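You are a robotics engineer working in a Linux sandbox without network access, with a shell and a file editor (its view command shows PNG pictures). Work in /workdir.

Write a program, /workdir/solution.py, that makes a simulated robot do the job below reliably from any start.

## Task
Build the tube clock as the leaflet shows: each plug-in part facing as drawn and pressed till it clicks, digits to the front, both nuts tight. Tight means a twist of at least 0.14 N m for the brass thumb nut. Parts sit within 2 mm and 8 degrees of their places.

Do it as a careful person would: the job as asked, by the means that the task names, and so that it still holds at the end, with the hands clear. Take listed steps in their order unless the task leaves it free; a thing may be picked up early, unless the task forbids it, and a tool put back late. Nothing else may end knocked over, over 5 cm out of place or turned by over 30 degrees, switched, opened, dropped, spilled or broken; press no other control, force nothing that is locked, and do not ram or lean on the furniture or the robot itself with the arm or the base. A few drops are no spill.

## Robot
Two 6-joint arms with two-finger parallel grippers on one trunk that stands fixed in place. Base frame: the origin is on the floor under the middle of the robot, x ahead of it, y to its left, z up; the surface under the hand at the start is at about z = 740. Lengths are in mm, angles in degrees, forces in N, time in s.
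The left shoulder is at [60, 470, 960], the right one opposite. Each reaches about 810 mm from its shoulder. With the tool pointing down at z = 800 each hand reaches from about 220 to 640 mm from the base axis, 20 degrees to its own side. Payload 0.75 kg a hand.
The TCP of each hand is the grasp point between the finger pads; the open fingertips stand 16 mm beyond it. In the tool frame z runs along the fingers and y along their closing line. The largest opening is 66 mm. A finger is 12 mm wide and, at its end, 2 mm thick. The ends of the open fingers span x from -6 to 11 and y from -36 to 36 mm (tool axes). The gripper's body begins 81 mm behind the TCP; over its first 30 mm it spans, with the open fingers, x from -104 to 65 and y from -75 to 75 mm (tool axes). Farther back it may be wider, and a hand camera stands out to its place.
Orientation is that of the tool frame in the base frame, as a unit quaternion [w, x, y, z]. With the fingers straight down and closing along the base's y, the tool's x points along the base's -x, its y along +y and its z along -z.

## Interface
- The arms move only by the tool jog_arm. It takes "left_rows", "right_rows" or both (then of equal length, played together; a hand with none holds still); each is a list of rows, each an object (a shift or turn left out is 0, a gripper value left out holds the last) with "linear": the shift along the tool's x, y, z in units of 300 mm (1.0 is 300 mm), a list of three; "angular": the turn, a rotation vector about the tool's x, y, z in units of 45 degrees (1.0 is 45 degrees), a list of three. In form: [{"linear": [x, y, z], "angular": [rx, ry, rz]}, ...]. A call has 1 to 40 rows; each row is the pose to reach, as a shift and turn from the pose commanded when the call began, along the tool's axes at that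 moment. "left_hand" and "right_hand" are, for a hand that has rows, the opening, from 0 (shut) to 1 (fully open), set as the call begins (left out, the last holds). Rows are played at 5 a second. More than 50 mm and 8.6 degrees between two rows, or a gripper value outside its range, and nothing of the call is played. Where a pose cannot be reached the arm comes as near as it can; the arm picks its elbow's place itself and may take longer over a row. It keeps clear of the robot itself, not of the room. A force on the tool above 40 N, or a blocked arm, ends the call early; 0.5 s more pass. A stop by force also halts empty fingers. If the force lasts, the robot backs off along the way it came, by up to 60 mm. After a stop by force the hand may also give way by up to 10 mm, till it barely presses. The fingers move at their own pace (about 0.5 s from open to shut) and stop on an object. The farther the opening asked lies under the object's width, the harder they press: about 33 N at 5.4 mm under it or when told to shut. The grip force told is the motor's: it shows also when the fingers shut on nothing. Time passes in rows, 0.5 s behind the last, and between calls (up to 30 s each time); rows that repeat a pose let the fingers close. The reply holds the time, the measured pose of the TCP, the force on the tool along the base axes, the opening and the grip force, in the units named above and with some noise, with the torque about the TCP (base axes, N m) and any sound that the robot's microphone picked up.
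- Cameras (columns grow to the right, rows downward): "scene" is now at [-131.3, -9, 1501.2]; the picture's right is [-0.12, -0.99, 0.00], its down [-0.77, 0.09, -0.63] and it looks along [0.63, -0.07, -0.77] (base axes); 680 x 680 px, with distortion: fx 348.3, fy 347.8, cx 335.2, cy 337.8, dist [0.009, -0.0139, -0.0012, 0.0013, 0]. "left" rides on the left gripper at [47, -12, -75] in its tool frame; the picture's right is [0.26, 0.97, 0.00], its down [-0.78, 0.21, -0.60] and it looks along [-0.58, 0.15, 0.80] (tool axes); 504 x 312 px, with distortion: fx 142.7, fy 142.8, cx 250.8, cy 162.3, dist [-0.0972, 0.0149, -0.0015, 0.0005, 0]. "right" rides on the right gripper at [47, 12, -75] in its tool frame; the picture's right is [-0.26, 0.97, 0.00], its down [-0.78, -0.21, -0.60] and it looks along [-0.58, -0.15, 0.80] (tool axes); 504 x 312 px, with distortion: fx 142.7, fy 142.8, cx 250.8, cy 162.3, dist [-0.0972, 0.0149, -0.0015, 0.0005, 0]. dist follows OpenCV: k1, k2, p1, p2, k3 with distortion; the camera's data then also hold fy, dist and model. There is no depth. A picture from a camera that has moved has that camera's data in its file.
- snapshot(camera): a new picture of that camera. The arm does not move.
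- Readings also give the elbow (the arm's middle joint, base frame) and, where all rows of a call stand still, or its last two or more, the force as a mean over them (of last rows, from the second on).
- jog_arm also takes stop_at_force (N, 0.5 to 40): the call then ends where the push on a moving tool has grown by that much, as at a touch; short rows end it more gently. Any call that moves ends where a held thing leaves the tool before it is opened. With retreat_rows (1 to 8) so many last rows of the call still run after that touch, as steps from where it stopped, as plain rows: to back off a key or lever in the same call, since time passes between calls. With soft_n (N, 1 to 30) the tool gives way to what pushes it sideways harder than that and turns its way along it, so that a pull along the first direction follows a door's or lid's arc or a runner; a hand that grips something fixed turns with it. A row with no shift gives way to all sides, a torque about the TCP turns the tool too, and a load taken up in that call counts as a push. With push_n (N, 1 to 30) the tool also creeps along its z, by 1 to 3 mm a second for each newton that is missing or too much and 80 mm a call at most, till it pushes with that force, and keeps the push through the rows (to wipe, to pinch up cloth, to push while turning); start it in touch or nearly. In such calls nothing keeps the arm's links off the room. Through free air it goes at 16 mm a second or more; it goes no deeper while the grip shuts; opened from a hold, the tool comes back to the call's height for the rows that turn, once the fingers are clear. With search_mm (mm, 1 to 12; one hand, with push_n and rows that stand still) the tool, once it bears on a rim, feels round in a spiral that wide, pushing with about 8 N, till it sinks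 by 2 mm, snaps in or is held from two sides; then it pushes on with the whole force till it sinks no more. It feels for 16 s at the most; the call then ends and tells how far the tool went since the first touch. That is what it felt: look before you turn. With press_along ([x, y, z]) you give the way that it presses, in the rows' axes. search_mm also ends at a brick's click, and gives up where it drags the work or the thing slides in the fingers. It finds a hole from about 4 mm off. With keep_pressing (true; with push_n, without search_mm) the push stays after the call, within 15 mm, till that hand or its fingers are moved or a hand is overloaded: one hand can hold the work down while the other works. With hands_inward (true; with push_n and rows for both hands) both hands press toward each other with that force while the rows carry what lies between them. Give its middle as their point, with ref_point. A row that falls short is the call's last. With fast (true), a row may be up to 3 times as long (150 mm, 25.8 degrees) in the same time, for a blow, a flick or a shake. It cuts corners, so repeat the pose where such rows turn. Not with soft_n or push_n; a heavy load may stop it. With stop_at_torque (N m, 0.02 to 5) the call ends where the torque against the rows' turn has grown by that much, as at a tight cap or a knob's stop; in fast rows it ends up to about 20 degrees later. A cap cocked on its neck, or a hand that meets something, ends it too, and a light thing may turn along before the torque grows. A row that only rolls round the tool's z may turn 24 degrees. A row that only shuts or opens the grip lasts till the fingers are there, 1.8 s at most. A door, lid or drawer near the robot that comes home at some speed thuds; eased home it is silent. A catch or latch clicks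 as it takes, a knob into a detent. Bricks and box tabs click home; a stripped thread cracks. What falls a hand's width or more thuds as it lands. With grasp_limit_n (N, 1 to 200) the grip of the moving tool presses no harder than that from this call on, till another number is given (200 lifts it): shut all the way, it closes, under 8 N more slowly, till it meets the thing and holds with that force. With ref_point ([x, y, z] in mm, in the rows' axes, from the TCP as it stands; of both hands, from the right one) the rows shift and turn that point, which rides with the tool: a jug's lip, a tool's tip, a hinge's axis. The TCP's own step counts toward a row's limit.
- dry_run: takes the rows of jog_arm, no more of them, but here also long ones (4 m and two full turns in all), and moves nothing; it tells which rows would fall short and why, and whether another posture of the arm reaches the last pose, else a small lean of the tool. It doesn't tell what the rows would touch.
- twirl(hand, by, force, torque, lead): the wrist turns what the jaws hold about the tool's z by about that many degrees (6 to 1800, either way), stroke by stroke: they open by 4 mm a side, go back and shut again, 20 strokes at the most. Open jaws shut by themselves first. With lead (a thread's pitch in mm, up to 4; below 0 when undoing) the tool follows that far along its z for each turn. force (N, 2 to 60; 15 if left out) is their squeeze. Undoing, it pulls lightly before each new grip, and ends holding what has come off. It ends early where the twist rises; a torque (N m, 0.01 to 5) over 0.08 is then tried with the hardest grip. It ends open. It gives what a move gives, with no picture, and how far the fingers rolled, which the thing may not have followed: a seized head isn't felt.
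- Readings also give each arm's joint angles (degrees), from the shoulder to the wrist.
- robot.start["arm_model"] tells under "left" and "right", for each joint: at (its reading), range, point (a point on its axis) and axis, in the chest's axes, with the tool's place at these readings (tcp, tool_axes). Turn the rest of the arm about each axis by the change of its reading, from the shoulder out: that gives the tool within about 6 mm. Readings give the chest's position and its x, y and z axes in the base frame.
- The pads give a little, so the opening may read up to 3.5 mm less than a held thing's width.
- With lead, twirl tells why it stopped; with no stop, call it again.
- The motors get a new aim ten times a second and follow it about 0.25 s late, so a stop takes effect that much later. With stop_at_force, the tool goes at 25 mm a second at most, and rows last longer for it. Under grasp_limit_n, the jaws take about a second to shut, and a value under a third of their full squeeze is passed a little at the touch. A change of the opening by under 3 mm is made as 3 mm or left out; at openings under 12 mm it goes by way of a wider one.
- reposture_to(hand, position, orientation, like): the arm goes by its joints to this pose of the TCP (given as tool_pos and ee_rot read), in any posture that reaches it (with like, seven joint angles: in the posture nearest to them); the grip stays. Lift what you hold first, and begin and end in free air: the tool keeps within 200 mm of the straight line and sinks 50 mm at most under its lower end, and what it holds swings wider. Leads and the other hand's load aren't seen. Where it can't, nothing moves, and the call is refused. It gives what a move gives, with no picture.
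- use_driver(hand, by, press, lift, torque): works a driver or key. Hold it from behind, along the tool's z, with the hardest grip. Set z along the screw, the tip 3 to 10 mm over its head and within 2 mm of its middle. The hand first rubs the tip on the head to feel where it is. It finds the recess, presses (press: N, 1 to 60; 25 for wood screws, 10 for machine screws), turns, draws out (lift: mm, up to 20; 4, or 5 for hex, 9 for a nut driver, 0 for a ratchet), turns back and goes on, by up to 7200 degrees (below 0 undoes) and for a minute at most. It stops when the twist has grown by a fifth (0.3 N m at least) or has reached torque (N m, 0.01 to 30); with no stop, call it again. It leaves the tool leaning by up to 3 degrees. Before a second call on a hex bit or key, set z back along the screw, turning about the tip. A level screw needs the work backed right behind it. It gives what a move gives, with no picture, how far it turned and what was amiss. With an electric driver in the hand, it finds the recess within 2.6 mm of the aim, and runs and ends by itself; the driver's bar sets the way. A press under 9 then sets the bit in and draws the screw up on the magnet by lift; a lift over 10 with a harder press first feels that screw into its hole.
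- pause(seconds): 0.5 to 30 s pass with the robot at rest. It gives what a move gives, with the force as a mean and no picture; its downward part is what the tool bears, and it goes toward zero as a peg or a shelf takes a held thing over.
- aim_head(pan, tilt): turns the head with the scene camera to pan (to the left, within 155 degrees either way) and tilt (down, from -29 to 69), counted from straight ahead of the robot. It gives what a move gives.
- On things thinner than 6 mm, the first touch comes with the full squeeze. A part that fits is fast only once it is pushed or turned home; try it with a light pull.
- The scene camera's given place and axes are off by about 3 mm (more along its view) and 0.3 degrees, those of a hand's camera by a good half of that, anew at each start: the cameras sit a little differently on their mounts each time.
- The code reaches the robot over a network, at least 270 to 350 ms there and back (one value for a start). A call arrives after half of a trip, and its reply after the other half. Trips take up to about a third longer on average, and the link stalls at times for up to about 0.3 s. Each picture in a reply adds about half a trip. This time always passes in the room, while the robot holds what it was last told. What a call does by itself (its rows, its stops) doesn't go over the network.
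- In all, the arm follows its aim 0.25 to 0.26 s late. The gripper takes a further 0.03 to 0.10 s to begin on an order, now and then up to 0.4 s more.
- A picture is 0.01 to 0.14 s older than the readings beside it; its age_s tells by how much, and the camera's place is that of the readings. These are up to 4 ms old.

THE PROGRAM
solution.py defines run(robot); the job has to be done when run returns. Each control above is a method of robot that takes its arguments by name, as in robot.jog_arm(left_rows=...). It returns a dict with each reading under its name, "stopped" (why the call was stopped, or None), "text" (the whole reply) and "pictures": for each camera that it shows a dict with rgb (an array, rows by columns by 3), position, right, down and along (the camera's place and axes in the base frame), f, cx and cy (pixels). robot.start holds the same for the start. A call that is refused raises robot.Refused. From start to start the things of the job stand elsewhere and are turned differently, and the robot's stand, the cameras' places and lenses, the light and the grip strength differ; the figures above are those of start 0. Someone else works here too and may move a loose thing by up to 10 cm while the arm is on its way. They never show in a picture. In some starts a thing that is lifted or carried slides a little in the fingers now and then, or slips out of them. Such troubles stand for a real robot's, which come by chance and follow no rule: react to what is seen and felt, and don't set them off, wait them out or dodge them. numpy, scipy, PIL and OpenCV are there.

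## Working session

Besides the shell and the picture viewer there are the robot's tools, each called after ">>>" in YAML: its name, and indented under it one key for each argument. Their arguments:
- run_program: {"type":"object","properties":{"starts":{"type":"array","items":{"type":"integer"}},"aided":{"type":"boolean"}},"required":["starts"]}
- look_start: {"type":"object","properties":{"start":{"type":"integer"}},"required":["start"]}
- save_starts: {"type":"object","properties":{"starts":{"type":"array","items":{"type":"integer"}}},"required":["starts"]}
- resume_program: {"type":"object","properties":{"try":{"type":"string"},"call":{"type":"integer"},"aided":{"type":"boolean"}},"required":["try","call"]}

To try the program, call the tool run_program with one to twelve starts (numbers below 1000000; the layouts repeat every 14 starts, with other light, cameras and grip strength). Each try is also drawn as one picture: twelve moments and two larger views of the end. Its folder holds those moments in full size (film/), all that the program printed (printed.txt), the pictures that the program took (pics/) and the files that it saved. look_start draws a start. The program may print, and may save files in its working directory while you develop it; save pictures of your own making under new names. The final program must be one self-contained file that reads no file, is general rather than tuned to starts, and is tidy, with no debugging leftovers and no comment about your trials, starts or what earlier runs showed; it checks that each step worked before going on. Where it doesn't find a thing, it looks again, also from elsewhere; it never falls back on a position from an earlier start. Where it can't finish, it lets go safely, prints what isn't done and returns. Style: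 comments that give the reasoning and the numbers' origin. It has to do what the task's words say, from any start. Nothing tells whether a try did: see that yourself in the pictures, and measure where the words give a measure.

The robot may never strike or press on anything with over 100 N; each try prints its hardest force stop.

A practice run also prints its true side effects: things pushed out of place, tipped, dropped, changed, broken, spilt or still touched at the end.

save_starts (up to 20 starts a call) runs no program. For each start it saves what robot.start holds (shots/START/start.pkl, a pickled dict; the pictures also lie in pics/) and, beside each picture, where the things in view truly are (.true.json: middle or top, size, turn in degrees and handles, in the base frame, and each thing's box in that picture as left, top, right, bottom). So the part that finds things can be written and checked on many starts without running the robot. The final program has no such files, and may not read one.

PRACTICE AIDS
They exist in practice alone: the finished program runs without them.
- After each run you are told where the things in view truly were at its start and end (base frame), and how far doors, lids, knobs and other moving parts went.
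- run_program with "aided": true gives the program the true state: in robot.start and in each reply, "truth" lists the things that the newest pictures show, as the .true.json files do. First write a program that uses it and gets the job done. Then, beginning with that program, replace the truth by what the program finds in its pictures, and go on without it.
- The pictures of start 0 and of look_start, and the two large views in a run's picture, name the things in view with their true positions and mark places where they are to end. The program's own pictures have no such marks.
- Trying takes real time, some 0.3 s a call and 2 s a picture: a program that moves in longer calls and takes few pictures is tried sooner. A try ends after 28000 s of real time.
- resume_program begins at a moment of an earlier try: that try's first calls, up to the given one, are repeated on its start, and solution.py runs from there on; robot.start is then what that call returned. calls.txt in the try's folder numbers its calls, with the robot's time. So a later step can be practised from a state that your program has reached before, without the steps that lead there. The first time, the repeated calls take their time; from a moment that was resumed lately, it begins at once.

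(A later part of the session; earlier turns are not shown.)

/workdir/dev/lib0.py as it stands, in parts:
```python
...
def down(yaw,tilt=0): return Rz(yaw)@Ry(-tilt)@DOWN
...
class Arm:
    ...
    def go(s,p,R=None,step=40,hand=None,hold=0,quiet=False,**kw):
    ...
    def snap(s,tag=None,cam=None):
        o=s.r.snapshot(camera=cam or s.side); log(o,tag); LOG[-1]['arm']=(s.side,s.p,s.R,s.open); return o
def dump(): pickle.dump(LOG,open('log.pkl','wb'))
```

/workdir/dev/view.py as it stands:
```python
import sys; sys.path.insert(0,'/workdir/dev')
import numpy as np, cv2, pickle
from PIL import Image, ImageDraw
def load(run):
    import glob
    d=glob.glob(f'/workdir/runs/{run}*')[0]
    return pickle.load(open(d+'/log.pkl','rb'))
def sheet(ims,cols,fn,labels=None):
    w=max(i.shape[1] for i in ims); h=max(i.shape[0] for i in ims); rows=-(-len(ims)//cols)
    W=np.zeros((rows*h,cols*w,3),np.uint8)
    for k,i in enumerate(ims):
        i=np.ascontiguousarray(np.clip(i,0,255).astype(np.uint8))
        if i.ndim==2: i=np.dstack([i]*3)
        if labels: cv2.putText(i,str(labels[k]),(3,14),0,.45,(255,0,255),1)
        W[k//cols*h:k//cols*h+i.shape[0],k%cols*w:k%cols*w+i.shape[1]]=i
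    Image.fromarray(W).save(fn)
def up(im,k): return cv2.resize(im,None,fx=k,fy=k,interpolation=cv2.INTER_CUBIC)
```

```bash
cd /workdir; python3 - <<'EOF'
import sys; sys.path.insert(0,'/workdir/dev')
from view import *
L=load('006_start3')
S=[o for o in L if o['tag']=='cal']
idx=list(range(0,8))+list(range(30,38))
ims=[list(S[i]['pics'].values())[0]['rgb'][:200] for i in idx]
sheet(ims,3,'v/a.png',idx)
print({k:v for k,v in S[0]['pics']['left'].items() if k!='rgb'}, S[0]['taken'])
EOF
```

```text
{'position': array([296.8, 159.5, 870.7]), 'right': array([ 0.4097,  0.8802, -0.2394]), 'down': array([0.4841, 0.0125, 0.8749]), 'along': array([ 0.7731, -0.4743, -0.421 ]), 'f': 142.7, 'cx': 250.8, 'cy': 162.3, 'fy': 142.8, 'dist': array([-0.0972,  0.0149, -0.0015,  0.0005,  0.    ]), 'model': 'radial', 'age_s': 0.034} 
```

View /workdir/v/a.png

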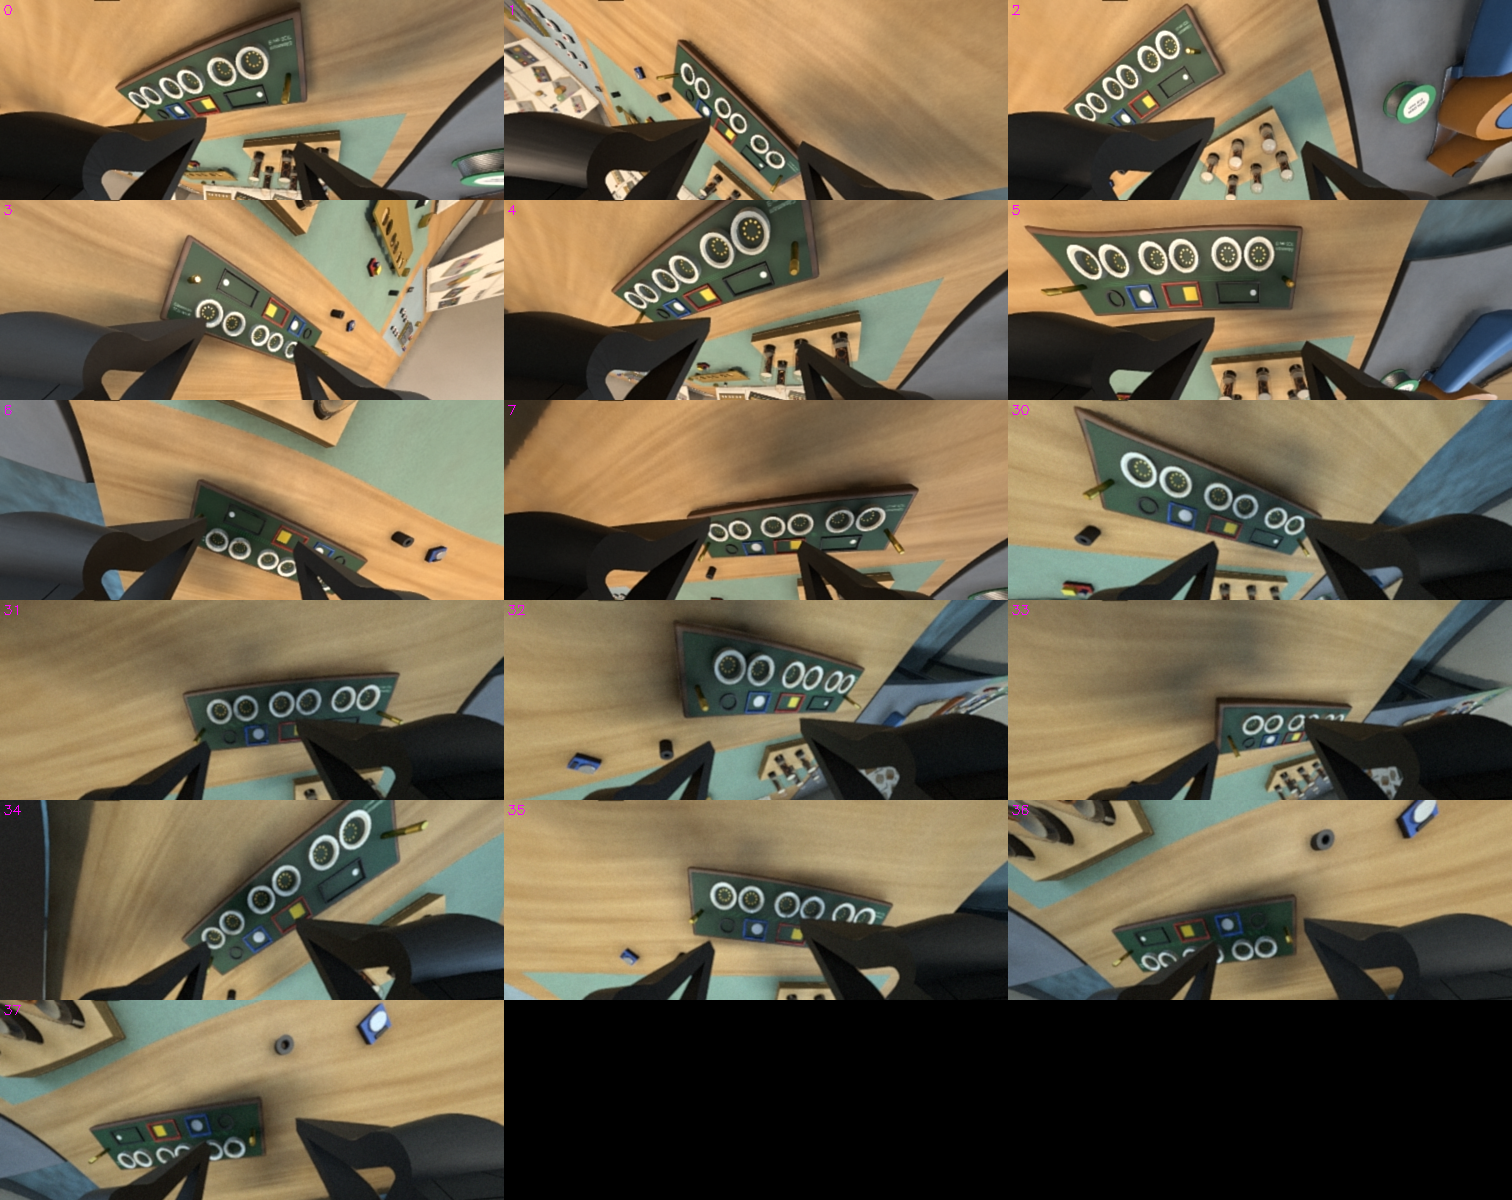

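```bash
cd /workdir; python3 - <<'EOF'
import sys; sys.path.insert(0,'/workdir/dev')
from view import *
from lib0 import *
L=load('006_start3')
S=[o for o in L if o['tag']=='cal']
o=S[5]['pics']['left']
Image.fromarray(up(o['rgb'][10:130,5:310],5)).save('v/a.png')
EOF
```

```text
(no output)
```

View /workdir/v/a.png

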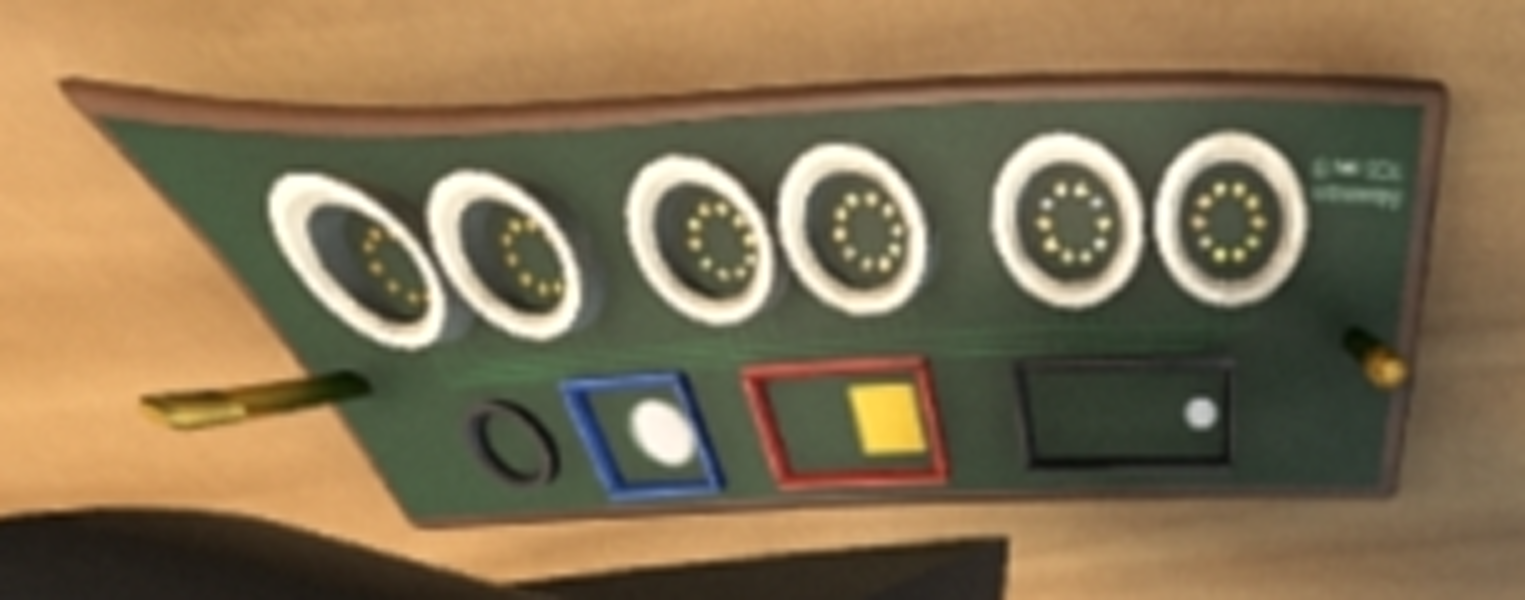

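```bash
cd /workdir; cat > dev/t1.py <<'EOF'
import sys; sys.path.insert(0,'/workdir/dev')
from view import *
from lib0 import *
L=load('006_start3')
S=[o for o in L if o['tag']=='cal']
o=S[5]['pics']['left']
K=np.array([[o['f'],0,o['cx']],[0,o['fy'],o['cy']],[0,0,1]])
uv=(np.array([(62,80),(1445,86),(1395,497),(418,527)])+.5)/5-.5+[5,10]
P=np.array([(110,-35,0),(-110,-35,0),(-110,35,0),(110,35,0.)])
ok,r,t=cv2.solvePnP(P,uv,K,o['dist']); print(r,t,cv2.projectPoints(P,r,t,K,o['dist'])[0].reshape(-1,2)-uv)
R=cv2.Rodrigues(r)[0]; print('cam',-R.T@t)
ims=[]
for z in (0,2,8):
    X,Y=np.meshgrid(np.arange(-115,115,1/7),np.arange(40,-40,-1/7))
    m=cv2.projectPoints(np.stack([X,Y,X*0+z],-1).reshape(-1,3),r,t,K,o['dist'])[0].reshape(X.shape+(2,)).astype('f4')
    im=cv2.remap(o['rgb'],m,None,cv2.INTER_CUBIC)
    for x in range(-110,111,10):
        for y in range(-30,31,10): cv2.circle(im,((x+115)*7,(40-y)*7),2 if x and y else 4,(255,0,255),-1)
    ims.append(im)
sheet(ims[::2],1,'v/a.png')
EOF
python3 dev/t1.py
```

```text
[[0.01]
 [2.93]
 [1.02]] [[-74.85]
 [-82.14]
 [124.44]] [[ 0.18 -0.56]
 [ 0.02 -0.17]
 [-0.42  0.17]
 [ 0.35  0.91]]
cam [[-68.05]
 [-13.23]
 [151.75]]
```

View /workdir/v/a.png

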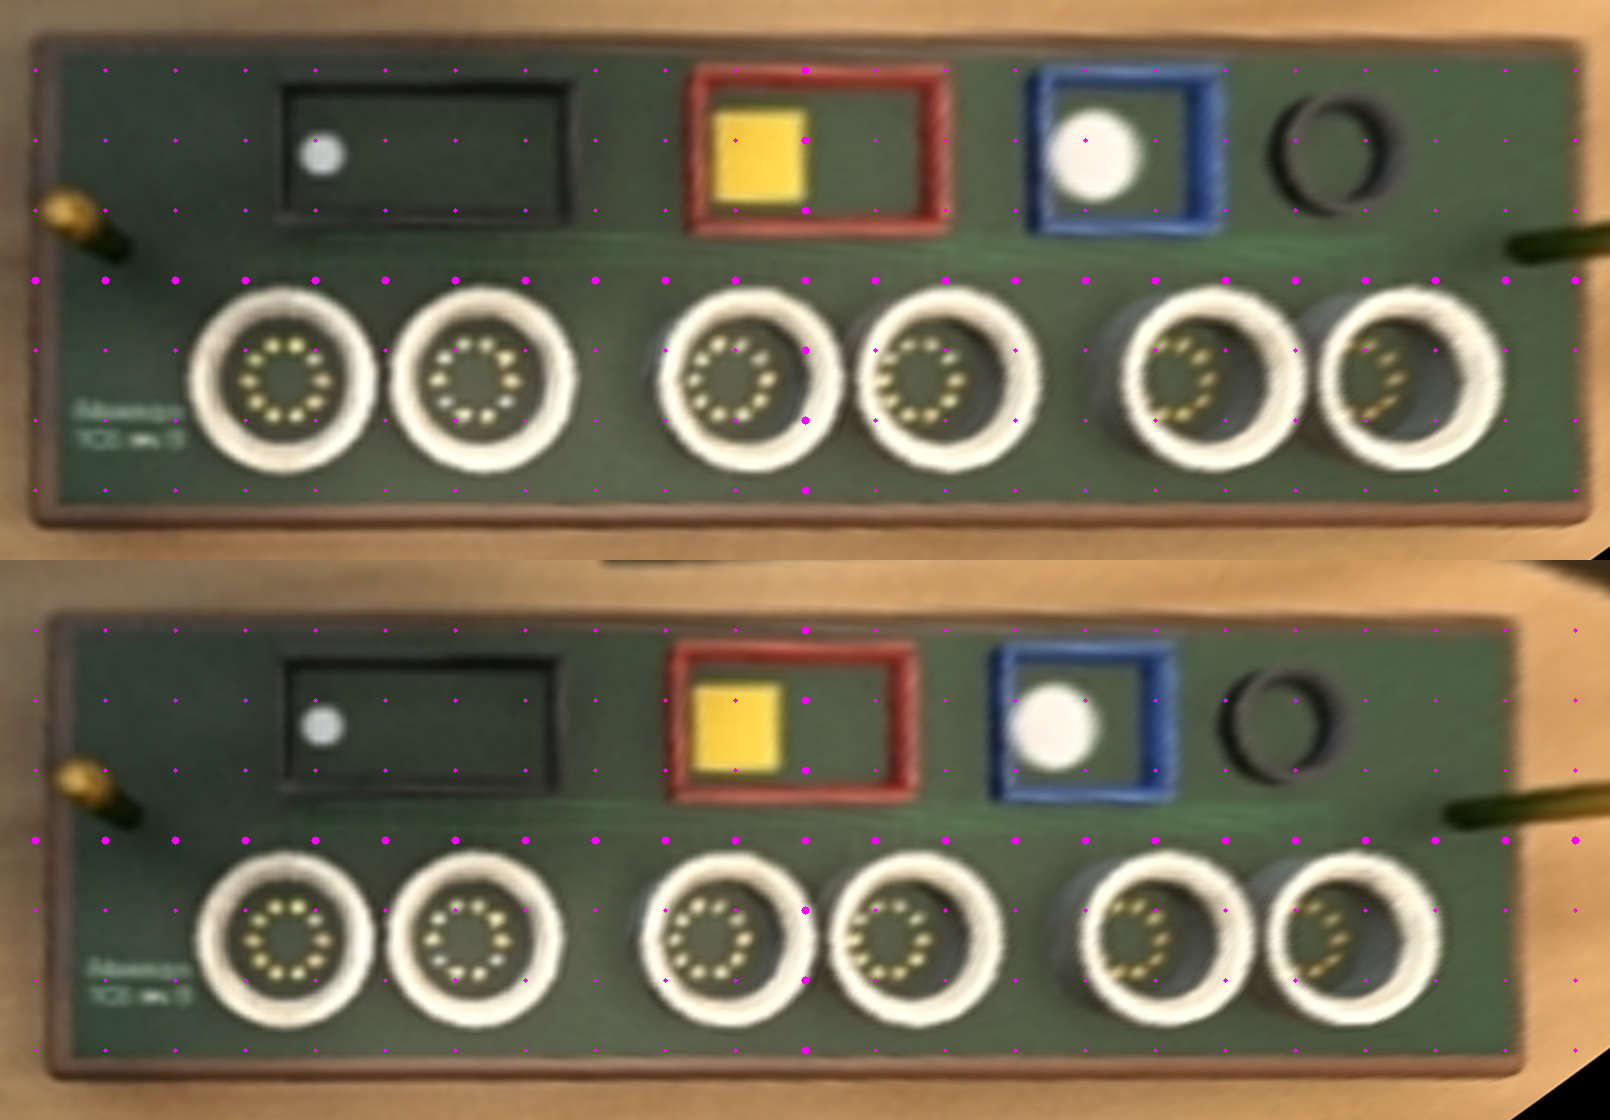

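```bash
cd /workdir; cat > dev/e1.py <<'EOF'
def run(robot):
    R=Arm(robot,'right'); L=Arm(robot,'left')
    L.go([300,300,1000],down(0),quiet=True)
    R.go([330,-330,860],down(-90),quiet=True)
    for op in (66,50,35,20,10,0):
        R.go(R.cp,hand=op/66,hold=4,quiet=True); R.snap(('fing',0)); 
    R.go([640,-250,900],down(10,30),quiet=True,hand=1)
    for op in (66,50,35,20,10,0):
        R.go(R.cp,hand=op/66,hold=4,quiet=True); R.snap(('fing',1)); 
    R.go([334,-66,860],down(83),hand=.6)
    R.go([334,-66,785],hold=3); R.snap('stud')
    R.go(R.cp,hand=0,hold=4); R.snap('stud')
    for i in range(4): R.go(R.cp+[0,-25,0],step=5,hold=1)
    R.go(R.cp,hand=.6,hold=4)
    R.go(R.cp+[0,0,100])
    R.snap('scene','scene')
    dump()
EOF
cat dev/lib0.py dev/e1.py > solution.py
```

```text
(no output)
```

>>> run_program:
  starts: [3]
  aided: true

```text
start 3: the program ran to its end; ended at 59 s after 39 calls; force stops 0; side effects: none; picture: runs/007_start3/film.png
truly, at the start (base frame, mm): clock base middle [342.0, 34.0, 764.0], turned -97.0 degrees; gold cover plate middle [581.0, -183.0, 753.0], turned -87.0 degrees; black sleeve middle [531.0, -321.0, 749.0], turned -61.0 degrees; black sleeve middle [402.0, -107.0, 749.0], turned -158.0 degrees; controller chip middle [601.0, -464.0, 744.0], turned -64.0 degrees; red power module middle [513.0, -164.0, 748.0], turned 82.0 degrees; blue timer module middle [401.0, -186.0, 746.0], turned -144.0 degrees; brass thumb nut middle [591.0, -337.0, 746.0], turned -116.0 degrees; brass thumb nut middle [668.0, -280.0, 746.0], turned -100.0 degrees; digit tube middle [472.0, 145.0, 778.0], turned -83.0 degrees; digit tube middle [471.0, 99.0, 778.0], turned -105.0 degrees; digit tube middle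 [470.0, 53.0, 778.0], turned -66.0 degrees; digit tube middle [524.0, 144.0, 778.0], turned -96.0 degrees; digit tube middle [523.0, 98.0, 778.0], turned -79.0 degrees; digit tube middle [522.0, 52.0, 778.0], turned -119.0 degrees; tube rack middle [497.0, 99.0, 748.0], turned -91.0 degrees
truly, at the end (base frame, mm): clock base middle [346.0, -27.0, 764.0], turned -101.0 degrees; gold cover plate middle [581.0, -183.0, 753.0], turned -87.0 degrees; black sleeve middle [531.0, -321.0, 749.0], turned -61.0 degrees; black sleeve middle [402.0, -107.0, 749.0], turned -158.0 degrees; controller chip middle [601.0, -464.0, 744.0], turned -64.0 degrees; red power module middle [513.0, -164.0, 748.0], turned 82.0 degrees; blue timer module middle [401.0, -186.0, 746.0], turned -144.0 degrees; round buzzer middle [660.0, -221.0, 746.0], turned 159.0 degrees; brass thumb nut middle [591.0, -337.0, 746.0], turned -116.0 degrees; brass thumb nut middle [668.0, -280.0, 746.0], turned -100.0 degrees; digit tube middle [472.0, 145.0, 778.0], turned -83.0 degrees; digit tube middle [471.0, 99.0, 778.0], turned -105.0 degrees; digit tube middle [470.0, 53.0, 778.0], turned -66.0 degrees; digit tube middle [524.0, 144.0, 778.0], turned -96.0 degrees; digit tube middle [523.0, 98.0, 778.0], turned -79.0 degrees; digit tube middle [522.0, 52.0, 778.0], turned -119.0 degrees
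right go [334 -66 860] err [-0.4 -1.2  0.9] [-0.4 -0.6  0. ] F [-4.1 -2.8  0.5] open 40.0 t 41.1 None []
right go [334 -66 785] err [3.2 1.3 4.5] [-0.1 -0.7 -0.1] F [0.8 1.4 0.4] open 40.0 t 43.0 None []
right go [334. -66. 785.] err [2.1 0.5 3.7] [-0.3 -0.6  0.2] F [-2.2 -2.4  5.6] open 2.6 t 45.5 None []
right go [334. -91. 785.] err [-1.3  9.9  2.8] [ 0.5 -0.6  0.8] F [2.7 8.2 3.8] open 1.9 t 48.2 None []
right go [ 334. -116.  785.] err [-3.3 10.2  2.5] [ 0.4 -0.6  1.1] F [2.  7.6 3.3] open 1.8 t 50.4 None []
right go [ 334. -141.  785.] err [ 2.7 -1.  -1.3] [-0.5  0.  -0.4] F [ 1.   1.2 -0.7] open 0.0 t 53.0 stopped in row 7 (right hand): the held thing left the tool; the commanded pose is now the measured one []
right go [ 336.7 -167.   783.7] err [-1.6  0.7 -5.8] [-0.6  0.7 -0. ] F [ 2.4  2.7 -1.7] open 0.0 t 55.0 None []
right go [ 336.7 -167.   783.7] err [-1.5  0.4 -5.6] [-0.6  0.5  0.1] F [ 2.6  3.  -2.3] open 40.0 t 57.1 None []
right go [ 336.7 -167.   883.7] err [-2.8 -1.3 -8.8] [-0.9  0.7  0.1] F [-0.2  0.6 -2.7] open 40.0 t 58.5 None []
```

```bash
cd /workdir; python3 - <<'EOF'
import sys; sys.path.insert(0,'/workdir/dev')
from view import *
L=load('007')
S=[o for o in L if o['tag']]
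g=lambda o:(255*(o['pics']['right']['rgb']/255.)**.6)
sheet([g(S[i]) for i in (0,2,5,6,8,11,12,13,9)],3,'v/a.png',[S[i]['arm'][3] for i in (0,2,5,6,8,11,12,13,9)])
sheet([up(g(S[i])[90:250,150:390],4) for i in (0,3,4,5)],2,'v/b.png')
EOF
```

```text
(no output)
```

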